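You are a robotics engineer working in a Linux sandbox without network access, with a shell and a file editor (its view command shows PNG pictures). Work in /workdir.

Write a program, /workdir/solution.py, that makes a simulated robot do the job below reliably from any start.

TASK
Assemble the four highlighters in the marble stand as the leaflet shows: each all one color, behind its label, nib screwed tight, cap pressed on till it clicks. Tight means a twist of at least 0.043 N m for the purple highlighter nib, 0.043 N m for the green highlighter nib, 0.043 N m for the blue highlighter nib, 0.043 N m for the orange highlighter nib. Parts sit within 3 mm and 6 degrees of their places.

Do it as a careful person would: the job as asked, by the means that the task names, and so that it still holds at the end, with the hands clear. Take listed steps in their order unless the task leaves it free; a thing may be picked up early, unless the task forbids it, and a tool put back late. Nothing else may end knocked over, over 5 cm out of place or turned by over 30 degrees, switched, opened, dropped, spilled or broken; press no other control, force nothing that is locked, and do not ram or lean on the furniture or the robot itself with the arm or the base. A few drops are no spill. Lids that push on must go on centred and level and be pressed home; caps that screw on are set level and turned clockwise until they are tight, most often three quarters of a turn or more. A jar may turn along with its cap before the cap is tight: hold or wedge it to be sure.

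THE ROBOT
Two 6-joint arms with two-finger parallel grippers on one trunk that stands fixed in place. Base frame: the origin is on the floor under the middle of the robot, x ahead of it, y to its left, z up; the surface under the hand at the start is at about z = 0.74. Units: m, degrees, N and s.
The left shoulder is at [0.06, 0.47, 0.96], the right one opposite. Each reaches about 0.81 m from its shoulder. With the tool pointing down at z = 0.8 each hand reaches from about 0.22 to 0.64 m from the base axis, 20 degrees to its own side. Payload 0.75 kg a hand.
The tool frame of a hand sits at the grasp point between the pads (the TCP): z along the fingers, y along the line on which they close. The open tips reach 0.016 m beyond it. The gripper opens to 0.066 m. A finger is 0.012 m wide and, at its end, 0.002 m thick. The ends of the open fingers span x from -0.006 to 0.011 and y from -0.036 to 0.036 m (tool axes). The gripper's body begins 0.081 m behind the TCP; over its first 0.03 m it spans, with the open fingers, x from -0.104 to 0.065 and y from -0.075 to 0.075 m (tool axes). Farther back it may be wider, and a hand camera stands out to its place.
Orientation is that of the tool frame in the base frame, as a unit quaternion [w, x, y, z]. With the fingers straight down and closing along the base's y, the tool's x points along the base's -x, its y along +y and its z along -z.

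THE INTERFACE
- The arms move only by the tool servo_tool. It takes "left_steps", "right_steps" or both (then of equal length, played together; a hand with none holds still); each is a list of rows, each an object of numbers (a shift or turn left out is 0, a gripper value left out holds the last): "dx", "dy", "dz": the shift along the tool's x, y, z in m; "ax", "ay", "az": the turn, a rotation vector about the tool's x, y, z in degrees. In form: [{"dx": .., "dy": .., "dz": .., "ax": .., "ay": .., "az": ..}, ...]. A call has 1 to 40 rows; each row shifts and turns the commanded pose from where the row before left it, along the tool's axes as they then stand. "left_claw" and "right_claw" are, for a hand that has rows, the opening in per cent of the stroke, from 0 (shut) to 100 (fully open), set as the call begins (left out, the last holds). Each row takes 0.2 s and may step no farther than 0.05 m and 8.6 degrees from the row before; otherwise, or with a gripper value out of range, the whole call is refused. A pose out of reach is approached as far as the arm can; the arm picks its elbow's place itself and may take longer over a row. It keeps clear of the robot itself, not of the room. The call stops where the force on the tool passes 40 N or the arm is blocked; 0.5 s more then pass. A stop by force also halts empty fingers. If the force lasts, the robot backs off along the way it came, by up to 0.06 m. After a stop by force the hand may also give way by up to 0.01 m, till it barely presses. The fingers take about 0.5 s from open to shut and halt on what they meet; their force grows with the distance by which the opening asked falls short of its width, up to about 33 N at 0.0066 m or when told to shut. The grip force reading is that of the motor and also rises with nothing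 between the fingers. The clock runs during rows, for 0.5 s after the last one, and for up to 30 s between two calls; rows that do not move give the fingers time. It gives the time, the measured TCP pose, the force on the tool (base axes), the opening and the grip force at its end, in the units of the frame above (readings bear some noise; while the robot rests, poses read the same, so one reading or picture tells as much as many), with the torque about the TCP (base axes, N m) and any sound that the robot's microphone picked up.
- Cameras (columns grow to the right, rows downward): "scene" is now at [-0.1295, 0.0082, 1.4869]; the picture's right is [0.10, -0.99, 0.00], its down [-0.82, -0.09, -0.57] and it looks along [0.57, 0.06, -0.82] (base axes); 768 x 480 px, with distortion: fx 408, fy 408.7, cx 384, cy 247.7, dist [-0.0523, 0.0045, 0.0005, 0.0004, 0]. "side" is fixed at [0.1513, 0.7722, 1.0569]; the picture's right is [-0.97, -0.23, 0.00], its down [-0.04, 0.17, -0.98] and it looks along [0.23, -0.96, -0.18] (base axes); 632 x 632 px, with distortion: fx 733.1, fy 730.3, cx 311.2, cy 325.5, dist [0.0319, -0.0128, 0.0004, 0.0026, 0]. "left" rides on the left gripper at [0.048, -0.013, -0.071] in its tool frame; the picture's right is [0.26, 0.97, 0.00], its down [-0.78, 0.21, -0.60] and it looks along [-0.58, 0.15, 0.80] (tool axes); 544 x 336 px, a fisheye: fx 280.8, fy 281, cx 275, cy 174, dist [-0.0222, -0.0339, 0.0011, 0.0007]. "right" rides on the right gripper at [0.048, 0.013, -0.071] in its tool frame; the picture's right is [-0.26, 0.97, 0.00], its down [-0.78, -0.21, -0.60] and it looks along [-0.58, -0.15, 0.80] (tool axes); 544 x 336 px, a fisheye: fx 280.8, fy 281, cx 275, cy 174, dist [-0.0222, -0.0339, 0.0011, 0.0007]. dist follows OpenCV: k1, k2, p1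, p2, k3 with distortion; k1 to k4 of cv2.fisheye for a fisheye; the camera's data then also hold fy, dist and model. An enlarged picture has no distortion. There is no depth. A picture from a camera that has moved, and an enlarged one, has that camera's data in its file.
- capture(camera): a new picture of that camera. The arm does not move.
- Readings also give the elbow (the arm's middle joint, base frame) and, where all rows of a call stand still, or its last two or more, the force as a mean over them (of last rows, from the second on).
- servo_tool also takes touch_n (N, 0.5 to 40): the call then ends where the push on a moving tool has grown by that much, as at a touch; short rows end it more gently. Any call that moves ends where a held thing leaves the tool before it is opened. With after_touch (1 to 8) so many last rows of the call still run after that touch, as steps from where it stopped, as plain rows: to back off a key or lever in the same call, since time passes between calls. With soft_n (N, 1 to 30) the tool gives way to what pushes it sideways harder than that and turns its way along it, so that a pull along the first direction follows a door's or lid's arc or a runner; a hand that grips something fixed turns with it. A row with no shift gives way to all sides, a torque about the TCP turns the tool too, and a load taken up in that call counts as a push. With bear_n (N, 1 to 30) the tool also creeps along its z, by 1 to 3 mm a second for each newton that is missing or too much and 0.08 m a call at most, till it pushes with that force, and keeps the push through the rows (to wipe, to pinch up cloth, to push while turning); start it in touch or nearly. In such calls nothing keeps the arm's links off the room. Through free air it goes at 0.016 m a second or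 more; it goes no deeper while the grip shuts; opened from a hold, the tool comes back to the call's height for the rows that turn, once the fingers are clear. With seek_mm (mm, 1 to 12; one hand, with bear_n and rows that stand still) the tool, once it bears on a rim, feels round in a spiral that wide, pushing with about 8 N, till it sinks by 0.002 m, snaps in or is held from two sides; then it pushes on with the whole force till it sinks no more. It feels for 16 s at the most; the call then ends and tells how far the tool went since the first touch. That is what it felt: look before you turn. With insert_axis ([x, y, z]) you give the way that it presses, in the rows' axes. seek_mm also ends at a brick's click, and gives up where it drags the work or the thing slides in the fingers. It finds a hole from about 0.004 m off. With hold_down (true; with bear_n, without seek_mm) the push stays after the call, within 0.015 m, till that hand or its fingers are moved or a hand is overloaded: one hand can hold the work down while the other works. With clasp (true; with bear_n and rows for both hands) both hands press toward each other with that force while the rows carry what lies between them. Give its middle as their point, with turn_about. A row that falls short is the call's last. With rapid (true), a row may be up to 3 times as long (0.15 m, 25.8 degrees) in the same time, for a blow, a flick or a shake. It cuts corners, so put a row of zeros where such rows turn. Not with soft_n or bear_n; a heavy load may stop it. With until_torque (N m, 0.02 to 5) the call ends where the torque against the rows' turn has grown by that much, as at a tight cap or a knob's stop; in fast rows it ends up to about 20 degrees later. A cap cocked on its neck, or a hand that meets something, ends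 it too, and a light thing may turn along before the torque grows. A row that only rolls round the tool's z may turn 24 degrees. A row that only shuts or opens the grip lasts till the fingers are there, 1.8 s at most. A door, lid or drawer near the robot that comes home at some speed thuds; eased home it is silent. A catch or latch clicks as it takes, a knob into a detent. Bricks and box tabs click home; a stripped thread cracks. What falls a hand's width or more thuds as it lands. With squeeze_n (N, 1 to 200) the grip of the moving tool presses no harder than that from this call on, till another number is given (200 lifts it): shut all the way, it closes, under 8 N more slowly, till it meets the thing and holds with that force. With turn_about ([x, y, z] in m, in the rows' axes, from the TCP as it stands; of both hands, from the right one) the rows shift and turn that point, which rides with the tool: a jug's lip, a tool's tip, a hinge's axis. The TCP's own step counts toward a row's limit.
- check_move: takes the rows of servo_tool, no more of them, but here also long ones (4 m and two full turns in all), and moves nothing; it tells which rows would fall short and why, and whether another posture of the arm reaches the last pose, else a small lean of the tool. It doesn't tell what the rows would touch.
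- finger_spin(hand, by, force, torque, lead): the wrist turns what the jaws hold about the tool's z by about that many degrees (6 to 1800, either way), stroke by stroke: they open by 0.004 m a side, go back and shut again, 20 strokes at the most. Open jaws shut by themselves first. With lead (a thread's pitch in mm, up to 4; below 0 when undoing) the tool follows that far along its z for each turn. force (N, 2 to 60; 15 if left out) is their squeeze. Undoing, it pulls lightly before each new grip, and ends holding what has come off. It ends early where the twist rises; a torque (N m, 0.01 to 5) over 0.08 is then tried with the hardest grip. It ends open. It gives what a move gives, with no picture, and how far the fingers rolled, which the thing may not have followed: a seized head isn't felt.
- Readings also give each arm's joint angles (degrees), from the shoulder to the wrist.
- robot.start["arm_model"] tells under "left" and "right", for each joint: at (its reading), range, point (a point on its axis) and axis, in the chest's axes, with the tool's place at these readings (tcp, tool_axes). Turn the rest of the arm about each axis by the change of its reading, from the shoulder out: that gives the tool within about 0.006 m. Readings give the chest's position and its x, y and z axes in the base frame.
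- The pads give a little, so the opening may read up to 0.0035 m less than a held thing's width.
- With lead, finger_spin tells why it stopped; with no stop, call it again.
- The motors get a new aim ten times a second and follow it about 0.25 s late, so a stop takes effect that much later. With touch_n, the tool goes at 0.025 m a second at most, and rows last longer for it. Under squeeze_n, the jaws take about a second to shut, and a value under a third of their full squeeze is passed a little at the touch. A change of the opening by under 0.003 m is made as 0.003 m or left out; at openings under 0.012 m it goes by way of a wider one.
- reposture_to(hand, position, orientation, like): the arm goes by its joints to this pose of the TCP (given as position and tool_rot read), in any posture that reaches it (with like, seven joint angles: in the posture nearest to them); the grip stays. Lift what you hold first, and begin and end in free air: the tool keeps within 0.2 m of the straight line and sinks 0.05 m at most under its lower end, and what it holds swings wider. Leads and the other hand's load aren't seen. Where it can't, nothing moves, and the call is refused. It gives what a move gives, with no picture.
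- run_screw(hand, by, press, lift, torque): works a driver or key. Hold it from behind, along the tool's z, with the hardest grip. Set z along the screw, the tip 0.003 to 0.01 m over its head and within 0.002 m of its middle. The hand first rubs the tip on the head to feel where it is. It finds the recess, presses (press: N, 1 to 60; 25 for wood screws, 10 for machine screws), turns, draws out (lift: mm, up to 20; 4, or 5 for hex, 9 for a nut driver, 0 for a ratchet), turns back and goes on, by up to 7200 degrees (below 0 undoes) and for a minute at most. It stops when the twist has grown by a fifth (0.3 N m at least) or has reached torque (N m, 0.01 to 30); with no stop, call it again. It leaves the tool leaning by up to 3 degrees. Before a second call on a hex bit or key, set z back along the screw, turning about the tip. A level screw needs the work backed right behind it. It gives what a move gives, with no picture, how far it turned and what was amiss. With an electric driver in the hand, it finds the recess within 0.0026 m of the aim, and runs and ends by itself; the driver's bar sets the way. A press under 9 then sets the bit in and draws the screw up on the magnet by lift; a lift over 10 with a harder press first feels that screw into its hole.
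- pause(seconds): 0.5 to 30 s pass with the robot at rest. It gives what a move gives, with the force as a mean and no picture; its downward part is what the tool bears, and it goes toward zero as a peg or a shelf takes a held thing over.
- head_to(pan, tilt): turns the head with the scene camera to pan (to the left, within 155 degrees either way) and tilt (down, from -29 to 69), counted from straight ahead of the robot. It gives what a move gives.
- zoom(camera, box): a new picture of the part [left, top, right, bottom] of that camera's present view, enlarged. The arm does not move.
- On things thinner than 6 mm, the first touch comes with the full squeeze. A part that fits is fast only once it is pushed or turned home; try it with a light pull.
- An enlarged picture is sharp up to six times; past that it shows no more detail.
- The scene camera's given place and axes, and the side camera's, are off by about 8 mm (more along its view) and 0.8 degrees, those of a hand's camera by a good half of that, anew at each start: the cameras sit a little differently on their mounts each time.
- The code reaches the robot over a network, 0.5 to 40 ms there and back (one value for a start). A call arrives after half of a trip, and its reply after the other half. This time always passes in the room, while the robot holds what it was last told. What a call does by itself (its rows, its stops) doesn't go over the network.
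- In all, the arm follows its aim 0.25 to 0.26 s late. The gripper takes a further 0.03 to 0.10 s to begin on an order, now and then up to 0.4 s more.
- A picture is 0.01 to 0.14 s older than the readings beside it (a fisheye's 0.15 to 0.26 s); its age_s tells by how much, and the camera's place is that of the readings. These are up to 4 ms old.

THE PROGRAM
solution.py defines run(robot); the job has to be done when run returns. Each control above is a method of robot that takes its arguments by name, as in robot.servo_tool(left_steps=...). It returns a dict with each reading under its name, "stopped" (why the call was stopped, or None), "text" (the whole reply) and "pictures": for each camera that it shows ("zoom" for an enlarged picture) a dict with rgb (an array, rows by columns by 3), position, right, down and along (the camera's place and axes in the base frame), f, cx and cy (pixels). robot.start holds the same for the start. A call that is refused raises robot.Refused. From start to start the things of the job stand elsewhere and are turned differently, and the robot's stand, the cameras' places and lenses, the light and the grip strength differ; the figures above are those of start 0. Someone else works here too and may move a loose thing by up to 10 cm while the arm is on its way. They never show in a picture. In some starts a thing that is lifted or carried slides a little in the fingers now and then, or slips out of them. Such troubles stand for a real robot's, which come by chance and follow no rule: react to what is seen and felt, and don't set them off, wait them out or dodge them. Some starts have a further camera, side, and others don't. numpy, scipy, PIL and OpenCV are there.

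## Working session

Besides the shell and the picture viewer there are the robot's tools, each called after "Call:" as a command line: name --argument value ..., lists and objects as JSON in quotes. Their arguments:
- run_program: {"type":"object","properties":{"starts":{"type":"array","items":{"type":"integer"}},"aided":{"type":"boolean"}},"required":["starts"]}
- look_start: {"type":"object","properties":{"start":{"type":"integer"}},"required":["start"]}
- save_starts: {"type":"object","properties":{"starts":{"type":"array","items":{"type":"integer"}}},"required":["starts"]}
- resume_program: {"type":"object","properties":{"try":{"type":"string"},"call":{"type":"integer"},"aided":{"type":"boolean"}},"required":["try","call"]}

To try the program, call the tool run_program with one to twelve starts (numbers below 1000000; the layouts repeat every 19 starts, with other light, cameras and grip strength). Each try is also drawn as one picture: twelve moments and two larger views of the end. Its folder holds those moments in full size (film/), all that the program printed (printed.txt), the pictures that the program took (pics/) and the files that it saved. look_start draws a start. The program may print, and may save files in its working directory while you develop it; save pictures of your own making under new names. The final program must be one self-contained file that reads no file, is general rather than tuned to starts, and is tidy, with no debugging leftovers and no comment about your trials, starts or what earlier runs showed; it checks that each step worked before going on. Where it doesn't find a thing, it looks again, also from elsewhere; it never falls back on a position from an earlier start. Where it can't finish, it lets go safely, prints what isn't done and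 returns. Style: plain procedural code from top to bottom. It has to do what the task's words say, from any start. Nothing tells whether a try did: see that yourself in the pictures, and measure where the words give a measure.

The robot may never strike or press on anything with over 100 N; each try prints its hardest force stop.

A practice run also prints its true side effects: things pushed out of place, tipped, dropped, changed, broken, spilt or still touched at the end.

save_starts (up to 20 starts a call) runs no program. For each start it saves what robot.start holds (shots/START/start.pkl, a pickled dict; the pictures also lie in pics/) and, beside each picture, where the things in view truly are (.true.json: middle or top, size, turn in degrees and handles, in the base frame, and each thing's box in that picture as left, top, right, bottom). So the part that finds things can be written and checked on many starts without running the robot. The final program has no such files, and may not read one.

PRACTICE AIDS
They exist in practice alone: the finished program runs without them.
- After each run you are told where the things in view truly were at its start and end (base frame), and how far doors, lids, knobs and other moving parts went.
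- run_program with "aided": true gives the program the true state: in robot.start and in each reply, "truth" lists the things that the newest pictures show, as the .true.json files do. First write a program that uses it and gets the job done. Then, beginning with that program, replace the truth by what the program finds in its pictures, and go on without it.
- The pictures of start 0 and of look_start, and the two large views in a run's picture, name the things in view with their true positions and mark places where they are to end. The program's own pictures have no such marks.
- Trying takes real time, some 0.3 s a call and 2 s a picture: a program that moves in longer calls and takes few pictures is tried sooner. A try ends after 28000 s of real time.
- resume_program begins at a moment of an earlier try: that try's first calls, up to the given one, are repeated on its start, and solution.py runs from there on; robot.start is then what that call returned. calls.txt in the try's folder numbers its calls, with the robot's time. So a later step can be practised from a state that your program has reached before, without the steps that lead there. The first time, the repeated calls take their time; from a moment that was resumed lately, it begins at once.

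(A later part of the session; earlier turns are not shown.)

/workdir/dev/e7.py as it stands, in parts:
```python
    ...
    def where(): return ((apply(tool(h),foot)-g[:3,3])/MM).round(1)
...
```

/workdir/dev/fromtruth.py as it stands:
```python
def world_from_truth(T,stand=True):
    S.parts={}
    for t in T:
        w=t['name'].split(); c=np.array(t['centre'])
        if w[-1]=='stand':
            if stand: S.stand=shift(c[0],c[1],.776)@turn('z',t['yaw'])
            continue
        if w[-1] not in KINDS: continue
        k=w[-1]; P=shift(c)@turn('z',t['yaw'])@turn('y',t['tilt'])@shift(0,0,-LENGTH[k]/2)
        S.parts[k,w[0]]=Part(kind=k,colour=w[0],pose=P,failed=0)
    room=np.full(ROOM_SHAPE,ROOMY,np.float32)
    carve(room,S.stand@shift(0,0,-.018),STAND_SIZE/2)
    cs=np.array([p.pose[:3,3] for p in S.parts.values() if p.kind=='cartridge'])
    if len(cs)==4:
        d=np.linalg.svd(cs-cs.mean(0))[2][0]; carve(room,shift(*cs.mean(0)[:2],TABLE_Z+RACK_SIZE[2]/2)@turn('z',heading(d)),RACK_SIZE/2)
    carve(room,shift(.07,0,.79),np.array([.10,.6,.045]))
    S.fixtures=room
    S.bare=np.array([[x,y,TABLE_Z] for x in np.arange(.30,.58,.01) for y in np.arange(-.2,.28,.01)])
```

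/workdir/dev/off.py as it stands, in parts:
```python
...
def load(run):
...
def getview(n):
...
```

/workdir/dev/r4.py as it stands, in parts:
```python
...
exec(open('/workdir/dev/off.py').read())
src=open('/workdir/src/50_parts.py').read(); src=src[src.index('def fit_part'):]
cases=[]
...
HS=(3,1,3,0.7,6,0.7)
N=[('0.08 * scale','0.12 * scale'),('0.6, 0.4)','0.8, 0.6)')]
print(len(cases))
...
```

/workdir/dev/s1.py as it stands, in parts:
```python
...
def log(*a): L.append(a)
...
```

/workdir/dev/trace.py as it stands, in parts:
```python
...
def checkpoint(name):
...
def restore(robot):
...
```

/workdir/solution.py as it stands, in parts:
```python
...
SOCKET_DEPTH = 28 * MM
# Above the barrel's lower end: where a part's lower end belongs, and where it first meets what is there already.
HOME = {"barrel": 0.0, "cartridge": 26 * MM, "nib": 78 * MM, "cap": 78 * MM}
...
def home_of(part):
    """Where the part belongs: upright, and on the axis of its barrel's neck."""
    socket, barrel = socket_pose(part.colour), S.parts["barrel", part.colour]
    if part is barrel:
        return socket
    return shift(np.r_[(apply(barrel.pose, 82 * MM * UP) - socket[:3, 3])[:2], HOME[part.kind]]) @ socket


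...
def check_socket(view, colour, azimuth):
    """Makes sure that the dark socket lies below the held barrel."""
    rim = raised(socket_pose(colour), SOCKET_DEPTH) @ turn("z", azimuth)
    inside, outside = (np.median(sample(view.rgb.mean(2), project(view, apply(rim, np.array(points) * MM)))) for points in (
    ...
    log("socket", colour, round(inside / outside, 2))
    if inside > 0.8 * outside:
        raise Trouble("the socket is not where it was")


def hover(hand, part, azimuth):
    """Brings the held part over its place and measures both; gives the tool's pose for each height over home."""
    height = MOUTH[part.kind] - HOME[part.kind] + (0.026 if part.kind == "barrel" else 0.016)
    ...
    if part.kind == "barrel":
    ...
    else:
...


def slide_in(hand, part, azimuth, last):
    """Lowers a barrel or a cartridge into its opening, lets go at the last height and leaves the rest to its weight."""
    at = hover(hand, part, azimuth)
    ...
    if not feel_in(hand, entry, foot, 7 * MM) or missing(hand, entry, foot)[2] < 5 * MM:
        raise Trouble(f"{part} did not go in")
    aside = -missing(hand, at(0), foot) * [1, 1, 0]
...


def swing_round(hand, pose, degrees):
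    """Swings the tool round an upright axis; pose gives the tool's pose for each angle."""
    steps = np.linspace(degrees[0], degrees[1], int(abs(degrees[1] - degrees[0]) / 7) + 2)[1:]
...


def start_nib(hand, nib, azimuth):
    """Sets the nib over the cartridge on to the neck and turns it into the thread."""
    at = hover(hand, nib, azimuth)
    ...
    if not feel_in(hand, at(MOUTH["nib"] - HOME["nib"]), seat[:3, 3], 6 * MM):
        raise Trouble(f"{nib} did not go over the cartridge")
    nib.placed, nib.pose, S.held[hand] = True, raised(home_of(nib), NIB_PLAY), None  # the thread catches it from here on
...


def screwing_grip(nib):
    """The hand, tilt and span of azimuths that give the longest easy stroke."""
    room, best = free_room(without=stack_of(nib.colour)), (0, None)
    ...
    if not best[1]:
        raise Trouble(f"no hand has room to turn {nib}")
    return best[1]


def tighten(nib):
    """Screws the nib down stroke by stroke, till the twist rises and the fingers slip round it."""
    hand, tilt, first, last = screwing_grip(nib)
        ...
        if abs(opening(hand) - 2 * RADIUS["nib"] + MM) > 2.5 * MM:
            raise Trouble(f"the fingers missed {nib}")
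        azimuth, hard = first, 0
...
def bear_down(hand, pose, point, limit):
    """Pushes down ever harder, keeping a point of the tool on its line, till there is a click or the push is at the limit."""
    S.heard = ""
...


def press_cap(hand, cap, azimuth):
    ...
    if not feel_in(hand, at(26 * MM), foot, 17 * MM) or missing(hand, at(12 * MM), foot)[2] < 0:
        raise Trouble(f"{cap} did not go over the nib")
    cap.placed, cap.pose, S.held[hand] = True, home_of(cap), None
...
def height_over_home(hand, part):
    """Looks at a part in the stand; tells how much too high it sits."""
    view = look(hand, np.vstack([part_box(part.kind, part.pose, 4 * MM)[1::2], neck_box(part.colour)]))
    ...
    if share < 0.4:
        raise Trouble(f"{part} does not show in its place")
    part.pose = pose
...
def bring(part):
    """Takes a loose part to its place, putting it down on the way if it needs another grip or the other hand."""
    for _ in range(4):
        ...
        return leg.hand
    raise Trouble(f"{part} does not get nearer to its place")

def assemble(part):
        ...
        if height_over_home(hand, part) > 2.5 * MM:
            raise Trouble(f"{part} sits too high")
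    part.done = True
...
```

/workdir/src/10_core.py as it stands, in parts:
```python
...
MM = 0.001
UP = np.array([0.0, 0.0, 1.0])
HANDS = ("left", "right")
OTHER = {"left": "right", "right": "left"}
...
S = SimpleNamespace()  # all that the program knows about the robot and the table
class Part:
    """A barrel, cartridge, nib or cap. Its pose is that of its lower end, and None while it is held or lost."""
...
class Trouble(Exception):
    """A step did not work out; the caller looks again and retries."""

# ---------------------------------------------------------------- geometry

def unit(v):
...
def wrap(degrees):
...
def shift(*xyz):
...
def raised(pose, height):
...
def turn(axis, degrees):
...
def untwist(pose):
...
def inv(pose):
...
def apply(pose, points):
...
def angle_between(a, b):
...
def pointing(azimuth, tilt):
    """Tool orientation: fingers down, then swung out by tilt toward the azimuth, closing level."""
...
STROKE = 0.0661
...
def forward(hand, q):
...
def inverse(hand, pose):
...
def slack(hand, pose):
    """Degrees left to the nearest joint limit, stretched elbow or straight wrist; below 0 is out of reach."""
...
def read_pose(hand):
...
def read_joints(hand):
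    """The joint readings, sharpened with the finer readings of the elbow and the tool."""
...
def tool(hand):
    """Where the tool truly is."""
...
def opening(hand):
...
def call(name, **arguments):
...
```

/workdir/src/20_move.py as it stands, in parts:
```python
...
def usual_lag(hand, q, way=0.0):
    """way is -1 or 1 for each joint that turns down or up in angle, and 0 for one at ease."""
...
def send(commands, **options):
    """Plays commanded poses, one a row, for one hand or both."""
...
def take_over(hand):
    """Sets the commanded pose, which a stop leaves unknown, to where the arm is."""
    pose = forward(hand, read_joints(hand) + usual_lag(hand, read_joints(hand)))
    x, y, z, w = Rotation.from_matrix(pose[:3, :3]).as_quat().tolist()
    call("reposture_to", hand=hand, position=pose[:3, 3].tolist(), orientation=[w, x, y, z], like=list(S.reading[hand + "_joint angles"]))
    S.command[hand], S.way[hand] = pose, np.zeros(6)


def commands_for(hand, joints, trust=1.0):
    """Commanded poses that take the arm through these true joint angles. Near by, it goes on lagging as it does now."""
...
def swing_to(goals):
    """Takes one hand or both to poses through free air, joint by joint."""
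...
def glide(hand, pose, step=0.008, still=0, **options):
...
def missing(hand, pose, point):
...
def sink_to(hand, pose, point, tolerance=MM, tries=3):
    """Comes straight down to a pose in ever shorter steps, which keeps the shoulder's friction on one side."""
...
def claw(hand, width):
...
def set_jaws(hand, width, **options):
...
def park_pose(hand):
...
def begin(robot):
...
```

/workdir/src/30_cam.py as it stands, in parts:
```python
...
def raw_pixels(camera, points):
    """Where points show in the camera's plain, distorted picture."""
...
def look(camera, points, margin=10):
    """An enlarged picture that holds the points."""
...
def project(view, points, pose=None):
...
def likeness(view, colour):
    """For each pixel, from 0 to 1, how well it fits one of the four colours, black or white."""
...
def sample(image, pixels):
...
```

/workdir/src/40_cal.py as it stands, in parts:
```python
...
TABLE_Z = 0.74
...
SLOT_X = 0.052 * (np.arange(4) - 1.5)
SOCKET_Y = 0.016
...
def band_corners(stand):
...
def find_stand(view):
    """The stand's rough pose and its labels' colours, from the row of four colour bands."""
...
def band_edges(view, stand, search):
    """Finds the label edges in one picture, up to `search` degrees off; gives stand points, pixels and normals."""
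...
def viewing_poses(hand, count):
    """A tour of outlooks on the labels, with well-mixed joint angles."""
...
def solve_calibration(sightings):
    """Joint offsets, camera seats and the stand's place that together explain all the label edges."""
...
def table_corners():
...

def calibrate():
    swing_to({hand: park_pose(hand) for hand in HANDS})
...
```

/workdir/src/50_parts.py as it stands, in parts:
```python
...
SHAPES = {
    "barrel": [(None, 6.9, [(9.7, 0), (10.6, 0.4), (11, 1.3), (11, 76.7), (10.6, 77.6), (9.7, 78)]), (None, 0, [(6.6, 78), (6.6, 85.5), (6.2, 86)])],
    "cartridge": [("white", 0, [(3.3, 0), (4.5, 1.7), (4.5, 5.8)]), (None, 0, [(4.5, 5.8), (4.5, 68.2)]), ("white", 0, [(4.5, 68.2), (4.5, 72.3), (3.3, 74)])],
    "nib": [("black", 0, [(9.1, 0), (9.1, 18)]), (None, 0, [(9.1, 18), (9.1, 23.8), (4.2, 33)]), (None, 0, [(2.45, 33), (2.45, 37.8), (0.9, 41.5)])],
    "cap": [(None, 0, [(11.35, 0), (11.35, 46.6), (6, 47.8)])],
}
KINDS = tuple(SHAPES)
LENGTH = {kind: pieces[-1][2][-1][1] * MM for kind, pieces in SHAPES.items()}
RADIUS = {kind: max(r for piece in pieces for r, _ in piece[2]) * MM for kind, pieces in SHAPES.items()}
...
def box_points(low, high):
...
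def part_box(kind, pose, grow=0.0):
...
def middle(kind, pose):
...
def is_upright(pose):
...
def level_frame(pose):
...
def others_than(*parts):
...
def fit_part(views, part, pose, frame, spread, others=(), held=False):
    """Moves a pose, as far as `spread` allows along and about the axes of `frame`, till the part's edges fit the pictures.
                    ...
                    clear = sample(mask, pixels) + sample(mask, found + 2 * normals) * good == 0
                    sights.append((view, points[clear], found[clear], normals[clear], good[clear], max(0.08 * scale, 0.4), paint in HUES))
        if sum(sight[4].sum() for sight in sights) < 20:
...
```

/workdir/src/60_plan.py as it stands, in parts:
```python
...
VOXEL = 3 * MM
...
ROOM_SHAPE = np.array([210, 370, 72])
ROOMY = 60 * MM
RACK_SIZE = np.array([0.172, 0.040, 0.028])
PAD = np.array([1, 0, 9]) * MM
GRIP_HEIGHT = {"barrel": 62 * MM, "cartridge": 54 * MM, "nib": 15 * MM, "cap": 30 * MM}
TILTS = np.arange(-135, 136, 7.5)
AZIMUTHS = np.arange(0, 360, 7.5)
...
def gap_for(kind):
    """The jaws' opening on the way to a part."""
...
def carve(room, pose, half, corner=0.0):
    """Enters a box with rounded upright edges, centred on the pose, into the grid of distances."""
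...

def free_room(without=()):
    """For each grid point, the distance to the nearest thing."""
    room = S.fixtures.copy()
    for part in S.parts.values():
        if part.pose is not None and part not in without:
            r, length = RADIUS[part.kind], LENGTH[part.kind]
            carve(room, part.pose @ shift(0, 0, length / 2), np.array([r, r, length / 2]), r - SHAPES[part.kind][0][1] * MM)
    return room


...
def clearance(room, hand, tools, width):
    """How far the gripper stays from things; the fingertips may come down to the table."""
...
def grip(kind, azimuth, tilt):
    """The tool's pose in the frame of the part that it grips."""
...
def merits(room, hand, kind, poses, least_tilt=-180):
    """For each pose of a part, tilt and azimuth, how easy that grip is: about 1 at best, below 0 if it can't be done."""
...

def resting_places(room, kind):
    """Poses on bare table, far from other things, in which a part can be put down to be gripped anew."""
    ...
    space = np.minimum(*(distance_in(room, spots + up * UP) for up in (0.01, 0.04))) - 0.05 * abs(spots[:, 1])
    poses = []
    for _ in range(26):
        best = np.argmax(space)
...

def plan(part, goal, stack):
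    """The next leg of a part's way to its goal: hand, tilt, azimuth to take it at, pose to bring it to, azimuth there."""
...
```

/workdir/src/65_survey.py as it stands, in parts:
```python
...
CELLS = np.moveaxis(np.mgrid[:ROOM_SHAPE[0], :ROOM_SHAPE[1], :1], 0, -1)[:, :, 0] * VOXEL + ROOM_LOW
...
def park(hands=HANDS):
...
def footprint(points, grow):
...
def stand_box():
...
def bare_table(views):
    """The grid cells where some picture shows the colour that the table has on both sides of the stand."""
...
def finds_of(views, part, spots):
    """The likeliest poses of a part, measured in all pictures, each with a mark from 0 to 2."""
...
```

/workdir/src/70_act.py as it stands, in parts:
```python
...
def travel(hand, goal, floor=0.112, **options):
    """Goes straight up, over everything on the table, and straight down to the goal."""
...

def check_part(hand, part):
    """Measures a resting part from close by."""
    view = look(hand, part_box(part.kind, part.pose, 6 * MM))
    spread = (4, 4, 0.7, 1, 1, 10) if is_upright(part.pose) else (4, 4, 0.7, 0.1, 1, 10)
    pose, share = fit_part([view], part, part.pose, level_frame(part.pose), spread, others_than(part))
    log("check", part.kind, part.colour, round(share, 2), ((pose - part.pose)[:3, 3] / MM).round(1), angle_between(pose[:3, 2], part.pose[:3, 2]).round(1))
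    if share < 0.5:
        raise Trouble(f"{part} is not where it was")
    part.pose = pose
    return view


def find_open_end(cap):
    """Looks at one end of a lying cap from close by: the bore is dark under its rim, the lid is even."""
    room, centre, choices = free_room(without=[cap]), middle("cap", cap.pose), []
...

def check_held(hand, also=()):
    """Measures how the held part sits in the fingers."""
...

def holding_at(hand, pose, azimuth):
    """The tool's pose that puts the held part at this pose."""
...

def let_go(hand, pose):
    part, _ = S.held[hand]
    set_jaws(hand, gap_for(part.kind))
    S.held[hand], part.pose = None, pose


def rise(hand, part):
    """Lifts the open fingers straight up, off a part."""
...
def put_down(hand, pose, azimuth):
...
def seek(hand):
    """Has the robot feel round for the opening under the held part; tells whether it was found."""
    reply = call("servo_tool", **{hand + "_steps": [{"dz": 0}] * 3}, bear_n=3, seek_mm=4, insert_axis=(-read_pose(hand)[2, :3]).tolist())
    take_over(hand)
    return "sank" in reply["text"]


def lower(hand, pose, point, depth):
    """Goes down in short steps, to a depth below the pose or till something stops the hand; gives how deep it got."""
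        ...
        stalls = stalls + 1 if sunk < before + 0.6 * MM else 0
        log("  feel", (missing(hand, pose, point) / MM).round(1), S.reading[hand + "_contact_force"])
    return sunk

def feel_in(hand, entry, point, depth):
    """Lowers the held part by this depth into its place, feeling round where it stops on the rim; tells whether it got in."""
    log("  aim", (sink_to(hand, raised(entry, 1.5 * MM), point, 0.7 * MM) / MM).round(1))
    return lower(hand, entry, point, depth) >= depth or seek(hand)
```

```bash
cd /workdir; cp -r src /workdir/dev/src_028; python3 - <<'P'
import re
def sub(f,a,b,c=1):
    s=open('src/'+f).read(); assert a in s,(f,a); open('src/'+f,'w').write(s.replace(a,b,c))

# moving
sub('20_move.py','''    pose = forward(hand, read_joints(hand) + usual_lag(hand, read_joints(hand)))
''','''    S.command[hand], S.way[hand] = read_pose(hand), np.zeros(6)
    pose = forward(hand, read_joints(hand) + usual_lag(hand, read_joints(hand)))
''')
sub('20_move.py','''    S.command[hand], S.way[hand] = pose, np.zeros(6)
''','''    S.command[hand] = pose
''')

# fitting
sub('50_parts.py','0.08 * scale','0.12 * scale'); sub('50_parts.py','0.6, 0.4)','0.8, 0.6)')
s=open('src/50_parts.py').read()
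s+='''

def measure(view, part, pose, frame, spread, strays, others, held=False):
    """Fits a part to one picture; if that goes badly, also from the poses to which it may have strayed."""
    best = fit_part([view], part, pose, frame, spread, others, held)
    for stray in strays:
        if best[1] < 0.6:
            fitted, share = fit_part([view], part, stray, frame, spread, others, held)
            best = (fitted, share) if share > best[1] + 0.08 else best
    return best
'''
open('src/50_parts.py','w').write(s)

# calibration
s=open('src/40_cal.py').read()
s=s[:s.index('def calibrate():')]+'''def sight_stand(stand):
    view = look("scene", band_corners(stand))
    return view, band_edges(view, stand, 0.5)


def calibrate(pan, tilt):
    """Finds the stand, and learns from its labels where the hands and the cameras truly are."""
    swing_to({hand: park_pose(hand) for hand in HANDS})
    call("head_to", pan=pan, tilt=tilt)
    S.lens["scene"] = call("capture", camera="scene")["pictures"]["scene"]
    S.stand, S.labels = find_stand(look("scene", table_corners()))
    sightings = [sight_stand(S.stand)]
    for hand in HANDS:
        for pose in viewing_poses(hand, 10):
            travel(hand, pose, floor=0.135)
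            view = look(hand, band_corners(S.stand), margin=28)
            sightings.append((view, band_edges(view, S.stand, 7)))
        travel(hand, park_pose(hand), floor=0.135)
    sightings = [sighting for sighting in sightings + [sight_stand(S.stand)] if sighting[1]]
    cameras = [view.camera for view, _ in sightings]
    if cameras.count("scene") < 2 or min(cameras.count(hand) for hand in HANDS) < 6:
        raise Trouble("the stand's labels did not show often enough")
    misfit = solve_calibration(sightings)
    log("calibration", len(sightings), misfit.round(1), S.offset, untwist(S.stand))
    if np.sort(misfit)[-3] > 12 or max(misfit[0], misfit[-1]) > 12:
        raise Trouble("the pictures of the stand do not agree")


def follow_stand():
    """Measures the stand anew; if it was moved, what it holds has moved along with it."""
    stand = S.stand
    view, edges = sight_stand(stand)
    if not edges:
        stand, labels = find_stand(look("scene", table_corners()))
        stand[2, 3] = S.stand[2, 3]
        view, edges = sight_stand(stand)
        if labels != S.labels or not edges:
            raise Trouble("the stand's labels are not clear")
    points, found, normals = edges
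    moved = lambda x: stand @ shift(x[0] * MM, x[1] * MM, 0) @ turn("z", x[2])
    stand = moved(least_squares(lambda x: ((project(view, apply(moved(x), points)) - found) * normals).sum(1), np.zeros(3)).x)
    log("stand", len(points), (abs(band_corners(stand) - band_corners(S.stand)).max() / MM).round(1))
    if abs(band_corners(stand) - band_corners(S.stand)).max() > 1.5 * MM:
        for part in others_than():
            part.pose = stand @ inv(S.stand) @ part.pose if part.placed else part.pose
        S.stand = stand
'''
open('src/40_cal.py','w').write(s)

# planning
s=open('src/60_plan.py').read()
s=s[:s.index('def plan(part')]+'''def plan(part, away_from=None, ignored=()):
    """The next leg of a part's way home, or out of another part's way: the hand, its tilt, the azimuth
    to take the part at, the pose and azimuth to leave it at, and the ease of it all, which must be over 0."""
    room, kind, goal = free_room(without=[part, *ignored]), part.kind, home_of(part)
    near_goal = free_room(without=[part, *ignored, *stack_of(part.colour)])
    take = np.array([merits(room, hand, kind, [part.pose])[0] for hand in HANDS])
    fit = np.array([merits(near_goal, hand, kind, [goal], 14)[0] for hand in HANDS])
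    if kind == "nib":
        fit = np.min([np.roll(fit, i, axis=2) + 0.04 * i for i in range(5)], 0)
    take = np.where(take > 0, take * 0.75 ** part.failed, take)
    worth = fit.max(2)
    direct = np.minimum(take.max(2), worth) + 0.1 * (take.max(2) + worth) - 9 * bool(away_from)
    h, t = np.unravel_index(direct.argmax(), direct.shape)
    pose, put = goal, fit[h, t] - 9 * bool(away_from)
    rests = resting_places(room, kind, away_from) if direct.max() < 0.8 else []
    if rests:
        there = np.array([merits(room, hand, kind, rests) for hand in HANDS]).swapaxes(0, 1)
        toll = np.array([0.25 if is_upright(rest) else 0.3 for rest in rests])[:, None, None] + 0.2 * (kind == "cartridge")
        for _ in range(2):
            onward = np.minimum(there.max(3), worth).max((1, 2))
            via = np.minimum(there.max(3), onward[:, None, None]) - toll
            worth = np.maximum(worth, via.max(0))
        relayed = np.minimum(via, take.max(2) - toll) + 0.1 * (take.max(2) + via)
        if relayed.max() > direct.max():
            r, h, t = np.unravel_index(relayed.argmax(), relayed.shape)
            pose, put = rests[r], there[r, h, t]
    return SimpleNamespace(part=part, hand=HANDS[h], tilt=TILTS[t], take=AZIMUTHS[take[h, t].argmax()], pose=pose,
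                           put=AZIMUTHS[put.argmax()], final=pose is goal, ease=min(take[h, t].max(), put.max()))


def next_leg(part):
    """The part's next leg or, where it is hemmed in, the leg that takes a loose neighbour out of the way."""
    leg = plan(part)
    if leg.ease < 0.45:
        loose = [other for other in others_than(part) if not other.placed]
        free = plan(part, ignored=loose)
        tools = np.array([part.pose @ grip(part.kind, free.take, free.tilt), free.pose @ grip(part.kind, free.put, free.tilt)][:1 + free.final])
        for other in loose if free.ease > leg.ease + 0.2 else ():
            room = np.full(ROOM_SHAPE, ROOMY, np.float32)
            carve_part(room, other)
            if clearance(room, free.hand, tools, gap_for(part.kind)).min() < 6 * MM:
                leg = max(leg, plan(other, away_from=part), key=lambda choice: choice.ease)
    if leg.ease <= 0:
        raise Trouble(f"no grip on {part} has room")
    return leg
'''
s=s.replace('''def free_room(without=()):
    """For each grid point, the distance to the nearest thing."""
    room = S.fixtures.copy()
    for part in S.parts.values():
        if part.pose is not None and part not in without:
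            r, length = RADIUS[part.kind], LENGTH[part.kind]
            carve(room, part.pose @ shift(0, 0, length / 2), np.array([r, r, length / 2]), r - SHAPES[part.kind][0][1] * MM)
    return room
''','''def carve_part(room, part):
    r, length = RADIUS[part.kind], LENGTH[part.kind]
    carve(room, part.pose @ shift(0, 0, length / 2), np.array([r, r, length / 2]), r - SHAPES[part.kind][0][1] * MM)


def free_room(without=()):
    """For each grid point, the distance to the nearest thing."""
    room = S.fixtures.copy()
    for part in others_than(*without):
        carve_part(room, part)
    return room
''')
s=s.replace('def resting_places(room, kind):','def resting_places(room, kind, away_from):')
s=s.replace('''    poses = []
    for _ in range(26):''','''    if away_from:
        space[np.linalg.norm(spots - middle(away_from.kind, away_from.pose), axis=1) < 0.15] = -1
    poses = []
    for _ in range(26):''')
s=s.replace('RACK_SIZE = np.array([0.172, 0.040, 0.028])\n','')
open('src/60_plan.py','w').write(s)
sub('../dev/fromtruth.py','def world_from_truth','RACK_SIZE = np.array([0.172, 0.040, 0.028])\ndef world_from_truth')

# acting
s=open('src/70_act.py').read()
a=s.index('def check_part'); b=s.index('def find_open_end')
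s=s[:a]+'''def check_part(hand, part):
    """Measures a resting part from close by."""
    view = look(hand, part_box(part.kind, part.pose, 9 * MM))
    spread = (3, 3, 1, 1, 1, 10) if is_upright(part.pose) else (3, 3, 1, 0.1, 1, 10)
    strays = [shift(turn("z", yaw)[:3, 0] * far * MM) @ part.pose for far in (5, 10) for yaw in range(0, 360, 60)]
    pose, share = measure(view, part, part.pose, level_frame(part.pose), spread, strays, others_than(part))
    log("check", part.kind, part.colour, round(share, 2), ((pose - part.pose)[:3, 3] / MM).round(1), angle_between(pose[:3, 2], part.pose[:3, 2]).round(1))
    if share < 0.5:
        raise Trouble(f"{part} is not where it was")
    part.pose = pose
    return view


'''+s[b:]
a=s.index('def check_held'); b=s.index('def holding_at')
s=s[:a]+'''def holds(hand, kind):
    return abs(opening(hand) - 2 * RADIUS[kind] + 1.2 * MM) < 3 * MM


def check_held(hand, also=()):
    """Measures how the held part sits in the fingers, where it may have slid or swung."""
    part, seat = S.held[hand]
    view = look(hand, np.vstack([part_box(part.kind, tool(hand) @ seat, 6 * MM), *also]))
    pose, frame = view.tool @ seat, shift(-view.tool[:3, 3]) @ view.tool
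    strays = [raised(pose, -down * MM) for down in (5, 10, 15)] + [view.tool @ shift(x * MM, 0, 0) @ seat for x in (-5, 5)]
    strays += [view.tool @ shift(PAD) @ turn("y", swing) @ shift(-PAD) @ seat for swing in (-12, 12, -25, 25)]
    pose, share = measure(view, part, pose, frame, (2, 0.6, 2, 0.7, 5, 0.7), strays, others_than(part), held=True)
    log("held", part.kind, round(share, 2), (apply(inv(view.tool) @ pose, [0, 0, GRIP_HEIGHT[part.kind]]) / MM).round(1),
        "was", (apply(seat, [0, 0, GRIP_HEIGHT[part.kind]]) / MM).round(1), np.degrees(untwist(inv(view.tool) @ pose @ inv(seat))[3:]).round(1), "width", opening(hand))
    if share < 0.4 or not holds(hand, part.kind):
        raise Trouble(f"{part} does not sit in the fingers as it should")
    S.held[hand] = part, inv(view.tool) @ pose
    return view


def take(leg):
    hand, part = leg.hand, leg.part
    alike = (abs(TILTS - leg.tilt) < 8)[:, None] & (abs(wrap(AZIMUTHS - leg.take)) < 16)
    part.failed = part.failed + np.array([alike & (hand == which) for which in HANDS])  # a second try favours another grip
    park([OTHER[hand]])
    hold = lambda: part.pose @ grip(part.kind, leg.take, leg.tilt)
    over = part_box(part.kind, part.pose)[:, 2].max() - apply(hold(), PAD)[2] + 0.024
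    travel(hand, raised(hold(), over), **claw(hand, gap_for(part.kind)))
    check_part(hand, part)
    miss = sink_to(hand, hold(), PAD, 1.2 * MM)
    log("  take miss", (miss / MM).round(1))
    if np.linalg.norm(miss) > 5 * MM:
        raise Trouble(f"something keeps the fingers from {part}")
    set_jaws(hand, 0, squeeze_n=200)
    if not holds(hand, part.kind):
        raise Trouble(f"the fingers missed {part}")
    seat = shift(missing(hand, hold(), PAD) @ hold()[:3, :3] * [1, 0, 1]) @ inv(hold()) @ part.pose @ turn("z", leg.take)
    S.held[hand], part.origin, part.pose = (part, seat), (part.pose, leg.take, hold()), None
    glide(hand, raised(tool(hand), 0.035), 0.012)


'''+s[b:]
s=s.replace('''    let_go(hand, pose)
    rise(hand, part)
    check_part(hand, part)
''','''    let_go(hand, pose)
    rise(hand, part)
    part.failed = 0
    check_part(hand, part)
''')
s=s.replace('''    """Has the robot feel round for the opening under the held part; tells whether it was found."""
    reply = call(''','''    """Has the robot feel round for the opening under the held part."""
    call(''').replace('''    return "sank" in reply["text"]
''','')
a=s.index('def feel_in')
s=s[:a]+'''def feel_in(hand, entry, point, depth):
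    """Lowers the held part by this depth into its place, feeling round where it stops on the rim; gives how deep it got."""
    log("  aim", (sink_to(hand, raised(entry, 1.5 * MM), point, 0.7 * MM) / MM).round(1))
    if lower(hand, entry, point, depth) < depth:
        seek(hand)
        log("  sought", (missing(hand, entry, point) / MM).round(1))
    return missing(hand, entry, point)[2]


def put_back(hand):
    """Sets a held part down again where it was taken."""
    part, _ = S.held[hand]
    pose, azimuth, gripped_at = part.origin
    set_jaws(hand, 0)
    if opening(hand) > RADIUS[part.kind]:
        travel(hand, raised(gripped_at, 0.04))
        attempt(check_held, hand)
        goal = holding_at(hand, pose, azimuth)
        goal = goal if slack(hand, goal) > 0 else gripped_at
        if part.kind == "cartridge" and is_upright(pose):
            feel_in(hand, raised(goal, 0.024), S.held[hand][1][:3, 3], 7 * MM)
        sink_to(hand, goal, PAD, 2 * MM, tries=1)


def withdraw(hand):
    """Lets go and lifts the hand clear of everything."""
    S.held[hand] = None
    set_jaws(hand, max(min(opening(hand) + 12 * MM, STROKE), 30 * MM))
    if tool(hand)[2, 3] < TABLE_Z + 0.16:
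        glide(hand, raised(tool(hand), TABLE_Z + 0.16 - tool(hand)[2, 3]), 0.015)
'''
open('src/70_act.py','w').write(s)

sub('10_core.py','''# ---------------------------------------------------------------- geometry''','''def attempt(step, *arguments):
    """Runs a step and tells whether it worked."""
    try:
        step(*arguments)
    except (Trouble, ArithmeticError, LookupError, ValueError, cv2.error) as trouble:
        print("Trouble:", trouble)
        log("TROUBLE", trouble, "" if isinstance(trouble, Trouble) else __import__("traceback").format_exc())
        return False
    return True


# ---------------------------------------------------------------- geometry''')
P
cat > src/75_fit.py <<'P'


# ---------------------------------------------------------------- putting the highlighters together

SOCKET_DEPTH = 28 * MM
# Above the barrel's lower end: where a part's lower end belongs, and where it first meets what is there already.
HOME = {"barrel": 0.0, "cartridge": 26 * MM, "nib": 78 * MM, "cap": 78 * MM}
MOUTH = {"barrel": SOCKET_DEPTH, "cartridge": 86 * MM, "nib": 100 * MM, "cap": 119.5 * MM}
NIB_PLAY, NIB_TURN = 6 * MM, 1080.0
SCREW_GAP, SCREW_SQUEEZE = 30 * MM, 24
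TIP = np.array([2.5, 0, 16]) * MM


def socket_pose(colour):
    return S.stand @ shift(SLOT_X[S.labels.index(colour)], SOCKET_Y, -SOCKET_DEPTH)


def stack_of(colour):
    return [part for part in others_than() if part.colour == colour and part.placed]


def home_of(part):
    """Where the part belongs: upright, and on the axis of its barrel's neck."""
    socket, barrel = socket_pose(part.colour), S.parts["barrel", part.colour]
    neck = apply(barrel.pose if barrel.placed and part is not barrel else socket, 82 * MM * UP)
    return shift(np.r_[(neck - socket[:3, 3])[:2], HOME[part.kind]]) @ socket


def stack_box(colour, low, high):
    return apply(socket_pose(colour), box_points([-0.016, -0.016, low], [0.016, 0.016, high]))


def looks_down_on(hand, colour, height):
    """Whether the hand is right over this highlighter and its camera sees it down to this height."""
    point = apply(socket_pose(colour), height * UP)
    return np.linalg.norm((apply(tool(hand), PAD) - point)[:2]) < 0.03 and raw_pixels(hand, point[None])[0, 1] > 6


def check_stack(view, part, also=()):
    """Measures a part that sits in its place, and moves the rest of its highlighter along with it."""
    others = [other for other in others_than(part) if other.colour != part.colour or other.kind != "cartridge"] + list(also)
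    strays = [shift(turn("z", yaw)[:3, 0] * 5 * MM) @ part.pose for yaw in range(0, 360, 90)]
    pose, share = measure(view, part, part.pose, np.eye(4), (2, 2, 0.4, 1, 1, 2), strays, others)
    log("stack", part, round(share, 2), (apply(inv(socket_pose(part.colour)) @ pose, (82 * MM - HOME[part.kind]) * UP) / MM).round(1))
    if share < 0.45:
        raise Trouble(f"{part} is not where it was")
    move = pose @ inv(part.pose)
    for member in stack_of(part.colour):
        member.pose = move @ member.pose


def check_socket(view, colour, azimuth):
    """Makes sure that the dark socket lies below the held barrel."""
    rim = raised(socket_pose(colour), SOCKET_DEPTH) @ turn("z", azimuth)
    inside, outside = (np.median(sample(view.rgb.mean(2), project(view, apply(rim, np.array(points) * MM)))) for points in (
        [(x, y, 0) for x in (-8, -5) for y in (-7, 0, 7)], [(-15, y, 0) for y in (-8, 0, 8)] + [(-6, y, 0) for y in (-16, 16)]))
    log("socket", colour, round(inside / outside, 2))
    if inside > 0.8 * outside:
        raise Trouble("the socket is not where it was")


def hover(hand, part, azimuth):
    """Brings the held part over its place and measures both; gives the tool's pose for each height over home."""
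    gap, low = {"barrel": (0.026, 0.018), "cartridge": (0.016, 0.064), "nib": (0.014, 0.066), "cap": (0.010, 0.100)}[part.kind]
    travel(hand, holding_at(hand, raised(home_of(part), MOUTH[part.kind] - HOME[part.kind] + gap), azimuth))
    view = check_held(hand, [stack_box(part.colour, low - 0.014, MOUTH[part.kind])])
    if looks_down_on(hand, part.colour, low):
        if part.kind == "barrel":
            check_socket(view, part.colour, azimuth)
        else:
            below = S.parts["nib" if part.kind == "cap" else "barrel", part.colour]
            check_stack(view, below, [Part(part.kind, part.colour, view.tool @ S.held[hand][1])])
    over_home = holding_at(hand, home_of(part), azimuth)
    return lambda height: raised(over_home, height)


def slide_in(hand, part, azimuth, last):
    """Lowers a barrel or a cartridge into its opening, lets go at the last height and leaves the rest to its weight."""
    at = hover(hand, part, azimuth)
    foot = S.held[hand][1][:3, 3]
    if feel_in(hand, at(MOUTH[part.kind] - HOME[part.kind]), foot, 7 * MM) < 6 * MM:
        raise Trouble(f"{part} did not go in")
    aside = -missing(hand, at(0), foot) * [1, 1, 0]
    miss = sink_to(hand, shift(aside) @ at(last), foot, 2 * MM, tries=1)
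    log("  in", (aside / MM).round(1), (miss / MM).round(1), S.reading[hand + "_contact_force"])
    part.placed = True
    let_go(hand, home_of(part))


def swing_round(hand, pose, degrees):
    """Swings the tool round an upright axis; pose gives the tool's pose for each angle."""
    steps = np.linspace(degrees[0], degrees[1], int(abs(degrees[1] - degrees[0]) / 7) + 2)[1:]
    return send({hand: commands_for(hand, inverse(hand, np.array([pose(angle) for angle in steps])), trust=0)})


def start_nib(hand, nib, azimuth):
    """Sets the nib over the cartridge on to the neck and turns it into the thread."""
    at = hover(hand, nib, azimuth)
    seat = S.held[hand][1]
    if feel_in(hand, at(MOUTH["nib"] - HOME["nib"]), seat[:3, 3], 6 * MM) < 5 * MM:
        raise Trouble(f"{nib} did not go over the cartridge")
    nib.placed, nib.pose, S.held[hand] = True, raised(home_of(nib), NIB_PLAY), None  # the thread catches it from here on
    if lower(hand, at(NIB_PLAY), seat[:3, 3], 3 * MM) < -1.2 * MM:
        seek(hand)
    log("  seated", (missing(hand, at(0), seat[:3, 3]) / MM).round(1), S.reading[hand + "_contact_force"])
    swing_round(hand, lambda angle: raised(nib.pose, -3 * MM) @ turn("z", angle) @ inv(seat), (azimuth, azimuth - 30))
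    nib.turned = 30
    set_jaws(hand, SCREW_GAP)


def screwing_grip(nib):
    """The hand, tilt and span of azimuths that give the longest easy stroke."""
    room, best = free_room(without=stack_of(nib.colour)), (0, None)
    for hand in HANDS:
        merit = merits(room, hand, "nib", [raised(home_of(nib), 3 * MM)], 7)[0]
        for tilt, row in zip(TILTS, merit):
            for count in range(4, 21) if tilt < 50 else ():
                worst = np.min([np.roll(row, i) for i in range(count + 1)], 0)
                worth = min(worst.max(), 0.45) * count * np.cos(np.radians(tilt)) ** 4
                if worth > best[0]:
                    best = worth, (hand, tilt, AZIMUTHS[worst.argmax()], AZIMUTHS[worst.argmax()] - 7.5 * count)
    if not best[1]:
        raise Trouble(f"no hand has room to turn {nib}")
    return best[1]


def tighten(nib):
    """Screws the nib down stroke by stroke, till the twist rises and the fingers slip round it."""
    hand, tilt, first, last = screwing_grip(nib)
    log("screwing", nib, hand, tilt, first, last)
    at = lambda azimuth, up=0.0: raised(home_of(nib), 3 * MM + up) @ grip("nib", azimuth, tilt)
    park([OTHER[hand]])
    travel(hand, at(first, 0.045), **claw(hand, SCREW_GAP))
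    if looks_down_on(hand, nib.colour, 0.064):
        check_stack(look(hand, stack_box(nib.colour, 0.05, 0.09)), S.parts["barrel", nib.colour])
    free, hard, start = [], 0, nib.turned
    while hard < 2:
        if nib.turned > max(NIB_TURN, start) + 600:
            raise Trouble(f"{nib} does not get tight")
        log("  regrip", (missing(hand, at(first), PAD) / MM).round(1), (sink_to(hand, at(first), PAD, tries=1) / MM).round(1))
        set_jaws(hand, 0, squeeze_n=SCREW_SQUEEZE)
        if not holds(hand, "nib"):
            raise Trouble(f"the fingers missed {nib}")
        azimuth, hard = first, 0
        while azimuth > last and hard < 2:
            step = min(azimuth - last, max(NIB_TURN - nib.turned, 25))
            swing_round(hand, at, (azimuth, azimuth - step))
            azimuth, nib.turned = azimuth - step, nib.turned + step
            resistance = -np.dot(S.reading[hand + "_moment"], tool(hand)[:3, 2])
            if nib.turned < NIB_TURN - 100:
                free.append(resistance)
            elif nib.turned >= NIB_TURN:
                hard = hard + 1 if resistance > np.median(free or [0.03]) + 0.075 else 0
            log("  stroke", nib.turned, round(resistance, 3), opening(hand), (missing(hand, at(azimuth), PAD) / MM).round(1), S.reading[hand + "_contact_force"])
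        set_jaws(hand, SCREW_GAP)
        if hard < 2:
            swing_round(hand, lambda angle: at(angle, 7 * MM), (azimuth, first))
    nib.pose = home_of(nib)
    rise(hand, nib)


def bear_down(hand, pose, point, limit):
    """Pushes down ever harder, keeping a point of the tool on its line, till there is a click or the push is at the limit."""
    for _ in range(24):
        if "snap" in S.heard or missing(hand, pose, point)[2] > 12 * MM:
            break
        aside = 0.7 * missing(hand, pose, point)
        send({hand: [shift(aside[0], aside[1], -3 * MM) @ S.command[hand]] * 2})
        log("  press", (missing(hand, pose, point) / MM).round(1), S.reading[hand + "_contact_force"], S.heard)
        if S.reading[hand + "_contact_force"][2] > limit:
            break
    send({hand: commands_for(hand, [read_joints(hand) + S.offset[hand]], trust=0)})


def press_cap(hand, cap, azimuth):
    """Sets the cap over the nib and presses it on; a cap that jams is left there, to be pushed from above."""
    at = hover(hand, cap, azimuth)
    foot, S.heard = S.held[hand][1][:3, 3], ""
    depth = feel_in(hand, at(26 * MM), foot, 17 * MM)
    if depth < -3 * MM:
        raise Trouble(f"{cap} did not go over the nib")
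    cap.placed, cap.pose, S.held[hand] = True, home_of(cap), None
    if depth > 14 * MM:
        bear_down(hand, at(0), foot, 26)
    cap.clicked = "snap" in S.heard
    set_jaws(hand, gap_for("cap"))


def go_over(part, tilt, height, width):
    """Brings a hand's tips to a height over the top of a part in the stand, leaning about as told; gives the hand and its pose on that top."""
    room, choices = free_room(without=stack_of(part.colour)), []
    top = apply(part.pose, LENGTH[part.kind] * UP)
    frame = shift(top + (7 * MM - GRIP_HEIGHT["cap"]) * UP)
    for hand in HANDS:
        merit = merits(room, hand, "cap", [frame], 0)[0] - abs(TILTS[:, None] - tilt) / 60
        t, a = np.unravel_index(merit.argmax(), merit.shape)
        near = np.linalg.norm(tool(hand)[:2, 3] - top[:2]) < 0.1
        choices.append((merit.max() + 0.1 * near, hand, shift(top) @ pointing(AZIMUTHS[a], TILTS[t]) @ shift(-TIP)))
    _, hand, pose = max(choices, key=lambda choice: choice[0])
    park([OTHER[hand]])
    travel(hand, raised(pose, height), **claw(hand, width))
    return hand, pose


def push_home(part):
    """Presses on the top of a part with the fingertips."""
    hand, pose = go_over(part, 0, 0.025, 7 * MM if part.kind == "barrel" else 0)
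    sink_to(hand, raised(pose, 4 * MM), TIP, tries=1)
    S.heard = ""
    bear_down(hand, raised(pose, home_of(part)[2, 3] - part.pose[2, 3]), TIP, 28 if part.kind == "cap" else 10)
    part.clicked = "snap" in S.heard or part.clicked
    glide(hand, raised(pose, 0.018), still=2, **claw(hand, gap_for(part.kind)))
    part.pose = raised(home_of(part), NIB_PLAY * (part.kind == "nib"))


def height_over_home(part):
    """Looks at a part in the stand; tells how much too high it sits."""
    hands = [hand for hand in HANDS if looks_down_on(hand, part.colour, 0.058)]
    hand = hands[0] if hands else go_over(part, 15, 0.02, gap_for(part.kind))[0]
    view = look(hand, stack_box(part.colour, 0.046, HOME[part.kind] + LENGTH[part.kind] + 0.014))
    if part.kind != "barrel":
        check_stack(view, S.parts["barrel", part.colour])
    if part.kind == "cartridge":  # only its white end tells it from the barrel behind it
        flank = apply(home_of(part), 68 * MM * UP) + RADIUS["cartridge"] * unit((view.pose[:3, 3] - part.pose[:3, 3]) * [1, 1, 0])
        heights = np.arange(-5, 40) * MM
        pixels = project(view, flank + heights[:, None] * UP)
        white = (sample(likeness(view, part.colour), pixels) < 0.3) & (sample(likeness(view, "black"), pixels) < 0.5)
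        white = white[:-3] & white[1:-2] & white[2:-1] & white[3:]
        pose, share = raised(home_of(part), max(heights[white.argmax()] - 2 * MM, 0)), float(white.any())
    else:
        others = [other for other in others_than(part) if other.colour != part.colour or other.kind == "barrel"]
        spread = (0.7, 0.7, 3, 1, 1, 2) if part.kind == "barrel" else (0.4, 0.4, 4, 1.5, 1.5, 0.1)
        strays = [raised(home_of(part), up * MM) for up in range(0, 28, 5)]
        pose, share = measure(view, part, part.pose, np.eye(4), spread, strays, others)
    height = pose[2, 3] - home_of(part)[2, 3]
    log("home", part, round(share, 2), round(height / MM, 1), ((pose - home_of(part))[:2, 3] / MM).round(1))
    if share < 0.4:
        raise Trouble(f"{part} does not show in its place")
    part.pose = pose
    return height


def bring(part):
    """Takes a loose part to its place, putting it down on the way if it needs another grip or the other hand."""
    for _ in range(8):
        leg = next_leg(part)
        if leg.part.either_way:
            find_open_end(leg.part)
            continue
        log("LEG", leg.part, leg.hand, "tilt", leg.tilt, "take", leg.take, "put", leg.put, "final", leg.final, "ease", round(leg.ease, 2), leg.pose[:3, 3].round(3), is_upright(leg.pose))
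        take(leg)
        if not leg.final:
            put_down(leg.hand, leg.pose, leg.put)
            continue
        if part.kind == "nib":
            start_nib(leg.hand, part, leg.put)
        elif part.kind == "cap":
            press_cap(leg.hand, part, leg.put)
        else:
            slide_in(leg.hand, part, leg.put, 1.5 * MM if part.kind == "barrel" else 19 * MM)
        return rise(leg.hand, part)
    raise Trouble(f"{part} does not get nearer to its place")


def assemble(part):
    if part.pose is None:  # it is not on the table, so it may have slipped into its place
        part.placed, part.pose = True, home_of(part)
    if not part.placed:
        bring(part)
    play = NIB_PLAY + 5 * MM if part.kind == "nib" else 2.5 * MM
    if height_over_home(part) > play or (part.kind == "cap" and not part.clicked):
        push_home(part)
        if height_over_home(part) > play:
            raise Trouble(f"{part} sits too high")
    if part.kind == "nib":
        tighten(part)
        if height_over_home(part) > 2 * MM:
            raise Trouble(f"{part} is not down on its barrel")
    part.done = True
    checkpoint(f"{part.colour}_{part.kind}")
P
cat > src/80_main.py <<'P'


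# ---------------------------------------------------------------- the job

GAZES = ((0, 50), (12, 46), (-12, 54))
ATTEMPTS = 6


def free_hands():
    for hand in HANDS:
        if S.held[hand]:
            attempt(put_back, hand)
        attempt(withdraw, hand)


def next_part(kind):
    """The part of this kind to go on with: the one that was tried least, and of those the one with the most room."""
    before = KINDS[:KINDS.index(kind)]
    parts = [part for part in S.parts.values() if part.kind == kind and not part.done and part.attempts < ATTEMPTS
             and all(S.parts[other, part.colour].done for other in before)]

    def ease(part):
        if part.pose is None or part.placed:
            return -10 * part.attempts + 5 * (part.pose is not None)
        room = free_room(without=[part])
        return np.clip(max(merits(room, hand, kind, [part.pose]).max() for hand in HANDS), 0, 0.9) - 10 * part.attempts + part.pose[2, 2] + 1

    return max(parts, key=ease, default=None)


def assemble_all():
    """The leaflet's steps in their order: barrels, cartridges, nibs, caps."""
    for kind in KINDS:
        while part := next_part(kind):
            if not attempt(assemble, part):
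                part.attempts += 1
                if sum(p.attempts for p in S.parts.values()) > MAXT: return
                free_hands()
                attempt(survey, 0.04 * (part.attempts % 3 - 1))
                checkpoint(f"{part.colour}_{kind}_{part.attempts}")


def finish():
    free_hands()
    attempt(park)
    undone = [str(part) for part in S.parts.values() if not part.done]
    print("Not done: " + ", ".join(undone) if undone else "All four highlighters are assembled.")


def do_job(robot):
    begin(robot)
    if any(attempt(calibrate, pan, tilt) for pan, tilt in GAZES) and any(attempt(survey, lean) for lean in (0, 0.04, -0.04)):
        checkpoint("survey")
        assemble_all()
    finish()
P
cat > dev/m0.py <<'P'
MAXT = 6
def main(robot): do_job(robot)
P
cat > dev/m1.py <<'P'
MAXT = 4
def main(robot):
    restore(robot)
    for p in S.parts.values(): p.attempts = 0
    assemble_all(); finish()
P
cat dev/s1.py
```

```text
exec(open('/workdir/dev/off.py').read())
import time
ims=[]; L=[]
def log(*a): L.append(a)
h0=hollowness
def hollowness(views,pose):
    L.clear(); r=h0(views,pose); H.append((round(r,2),[(l[1][0],round(float(l[2])),float(round(l[3],2))) for l in L],heading(pose[:3,2]),middle('cap',pose))); return r
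for run in sys.argv[1:]:
    load(run); T=TR['keep']['truth']; H=[]
    views=[getview(n) for n in TR['keep']['views']]
    S.parts={(k,c):Part(k,c) for k in KINDS for c in HUES}; S.fixtures=np.full(ROOM_SHAPE,ROOMY,np.float32)
    E=[];R=[];t=time.time(); bare=bare_table(views); find_parts(views,bare)
    for (k,c),p in S.parts.items():
            tt=[t_ for n,t_ in T.items() if n.split()[0]==c and n.split()[-1]==k]
            if p.pose is None: print(run,'MISSING',c,k); continue
            e=(middle(k,p.pose)-tt[0]['centre'])/MM if tt else np.zeros(3); E.append(e)
            if p.mark<1.1: R.append('%s%s %.2f'%(c[0],k[:3],p.mark))
            if np.linalg.norm(e)>8 or (tt and (tt[0]['tilt']>45)==is_upright(p.pose)): print(run,'ERR',c,k,e.round(1),p.mark)
            if k=='cap' and not is_upright(p.pose): print('   cap',c,tt and round(wrap(tt[0]['yaw']-heading(p.pose[:3,2]))),sorted([(float(h[0]),h[1]) for h in H if np.linalg.norm(h[3]-middle(k,p.pose))<.003])[::-1])
    t1=time.time(); map_fixtures(bare); print(run,'%.0fs'%(t1-t),np.median(E,0).round(1),np.abs(E-np.median(E,0)).max(0).round(1),' '.join(R),flush=True)
    im=np.dstack([bare*90,S.heights*1800,S.heights*1800]).astype(np.uint8)
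    for p in others_than(): im[footprint(part_box(p.kind,p.pose),0)]=(0,0,255)
    for b in ((S.bare-ROOM_LOW)/VOXEL).round().astype(int): im[b[0],b[1]]=255
    ims.append(im[::-1,::-1])
sheet(ims,3,260,os.environ.get('N','a'))
```

```bash
cd /workdir; cat > dev/s2.py <<'P'
exec(open('/workdir/dev/off.py').read())
def log(*a): pass
import zlib
for run,name in (('028_start20','blue_cap_1'),('028_start24','purple_cap_1'),('028_start26','purple_nib_1'),('028_start26','green_barrel_1')):
    load(run); n,blob=TR['check'][name]; st=pickle.loads(blob)['st']
    S.parts={k:Part(**d) for k,d in st['parts'].items()}
    views=[getview(m) for m in sorted(m for m in VIEWS if m<=n)[-6:]]
    bare=bare_table(views)
    spots = CELLS[footprint(CELLS[bare], 0) & (distance_transform_edt(~bare) * VOXEL < 0.024) & ~footprint(stand_box(), 0)]
    out=[]
    for p in S.parts.values():
        if p.placed:
            old=p.pose; p.pose=None
            f=finds_of(views,p,spots); p.pose=old
            if f: m,P=max(f,key=lambda x:x[0]); out.append('%s %s %.2f %s %s'%(p.colour,p.kind,m,middle(p.kind,P)[:2].round(2),is_upright(P)))
    print(run,name,S.stand[:2,3],out,flush=True)
P
time python3 dev/s2.py
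```

```text
028_start20 blue_cap_1 [0.4358 0.1084] ['purple barrel 0.28 [ 0.49 -0.15] False', 'green barrel 0.60 [ 0.33 -0.21] False', 'blue barrel 0.41 [ 0.29 -0.13] False', 'orange barrel 0.72 [0.29 0.6 ] False', 'purple cartridge 0.74 [ 0.46 -0.15] True', 'green cartridge 0.59 [ 0.35 -0.19] False', 'blue cartridge 0.47 [ 0.32 -0.15] False', 'orange cartridge 0.70 [0.33 0.46] True', 'blue nib 0.34 [ 0.31 -0.15] False', 'orange nib 0.93 [0.28 0.56] True', 'orange cap 0.74 [0.33 0.5 ] True']
028_start24 purple_cap_1 [0.503 0.022] ['purple barrel 0.44 [ 0.47 -0.22] False', 'green barrel 0.67 [0.56 0.05] False', 'blue barrel 0.57 [0.57 0.  ] False', 'orange barrel 0.80 [0.45 0.48] False', 'purple cartridge 0.65 [ 0.5  -0.25] False', 'green cartridge 0.49 [ 0.37 -0.15] False', 'blue cartridge 0.54 [ 0.43 -0.25] False', 'orange cartridge 0.48 [0.4  0.45] True', 'purple nib 0.31 [ 0.5  -0.24] True', 'green nib 0.50 [0.54 0.05] False', 'blue nib 0.69 [ 0.42 -0.22] False', 'orange nib 0.81 [0.4  0.46] False']
028_start26 purple_nib_1 [0.4886 0.1396] ['purple barrel 0.62 [ 0.56 -0.16] False', 'green barrel 0.72 [ 0.32 -0.13] True', 'blue barrel 0.82 [ 0.49 -0.18] True', 'orange barrel 0.53 [0.42 0.53] False', 'purple cartridge 0.52 [ 0.58 -0.18] False', 'green cartridge 0.33 [ 0.35 -0.14] False', 'blue cartridge 0.68 [ 0.49 -0.2 ] False', 'orange cartridge 0.81 [0.42 0.59] False', 'purple nib 0.33 [ 0.59 -0.16] True']
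028_start26 green_barrel_1 [0.4886 0.1396] ['purple barrel 0.63 [ 0.56 -0.16] False']
real	0m30.076s
user	0m29.758s
sys	0m0.586s
```

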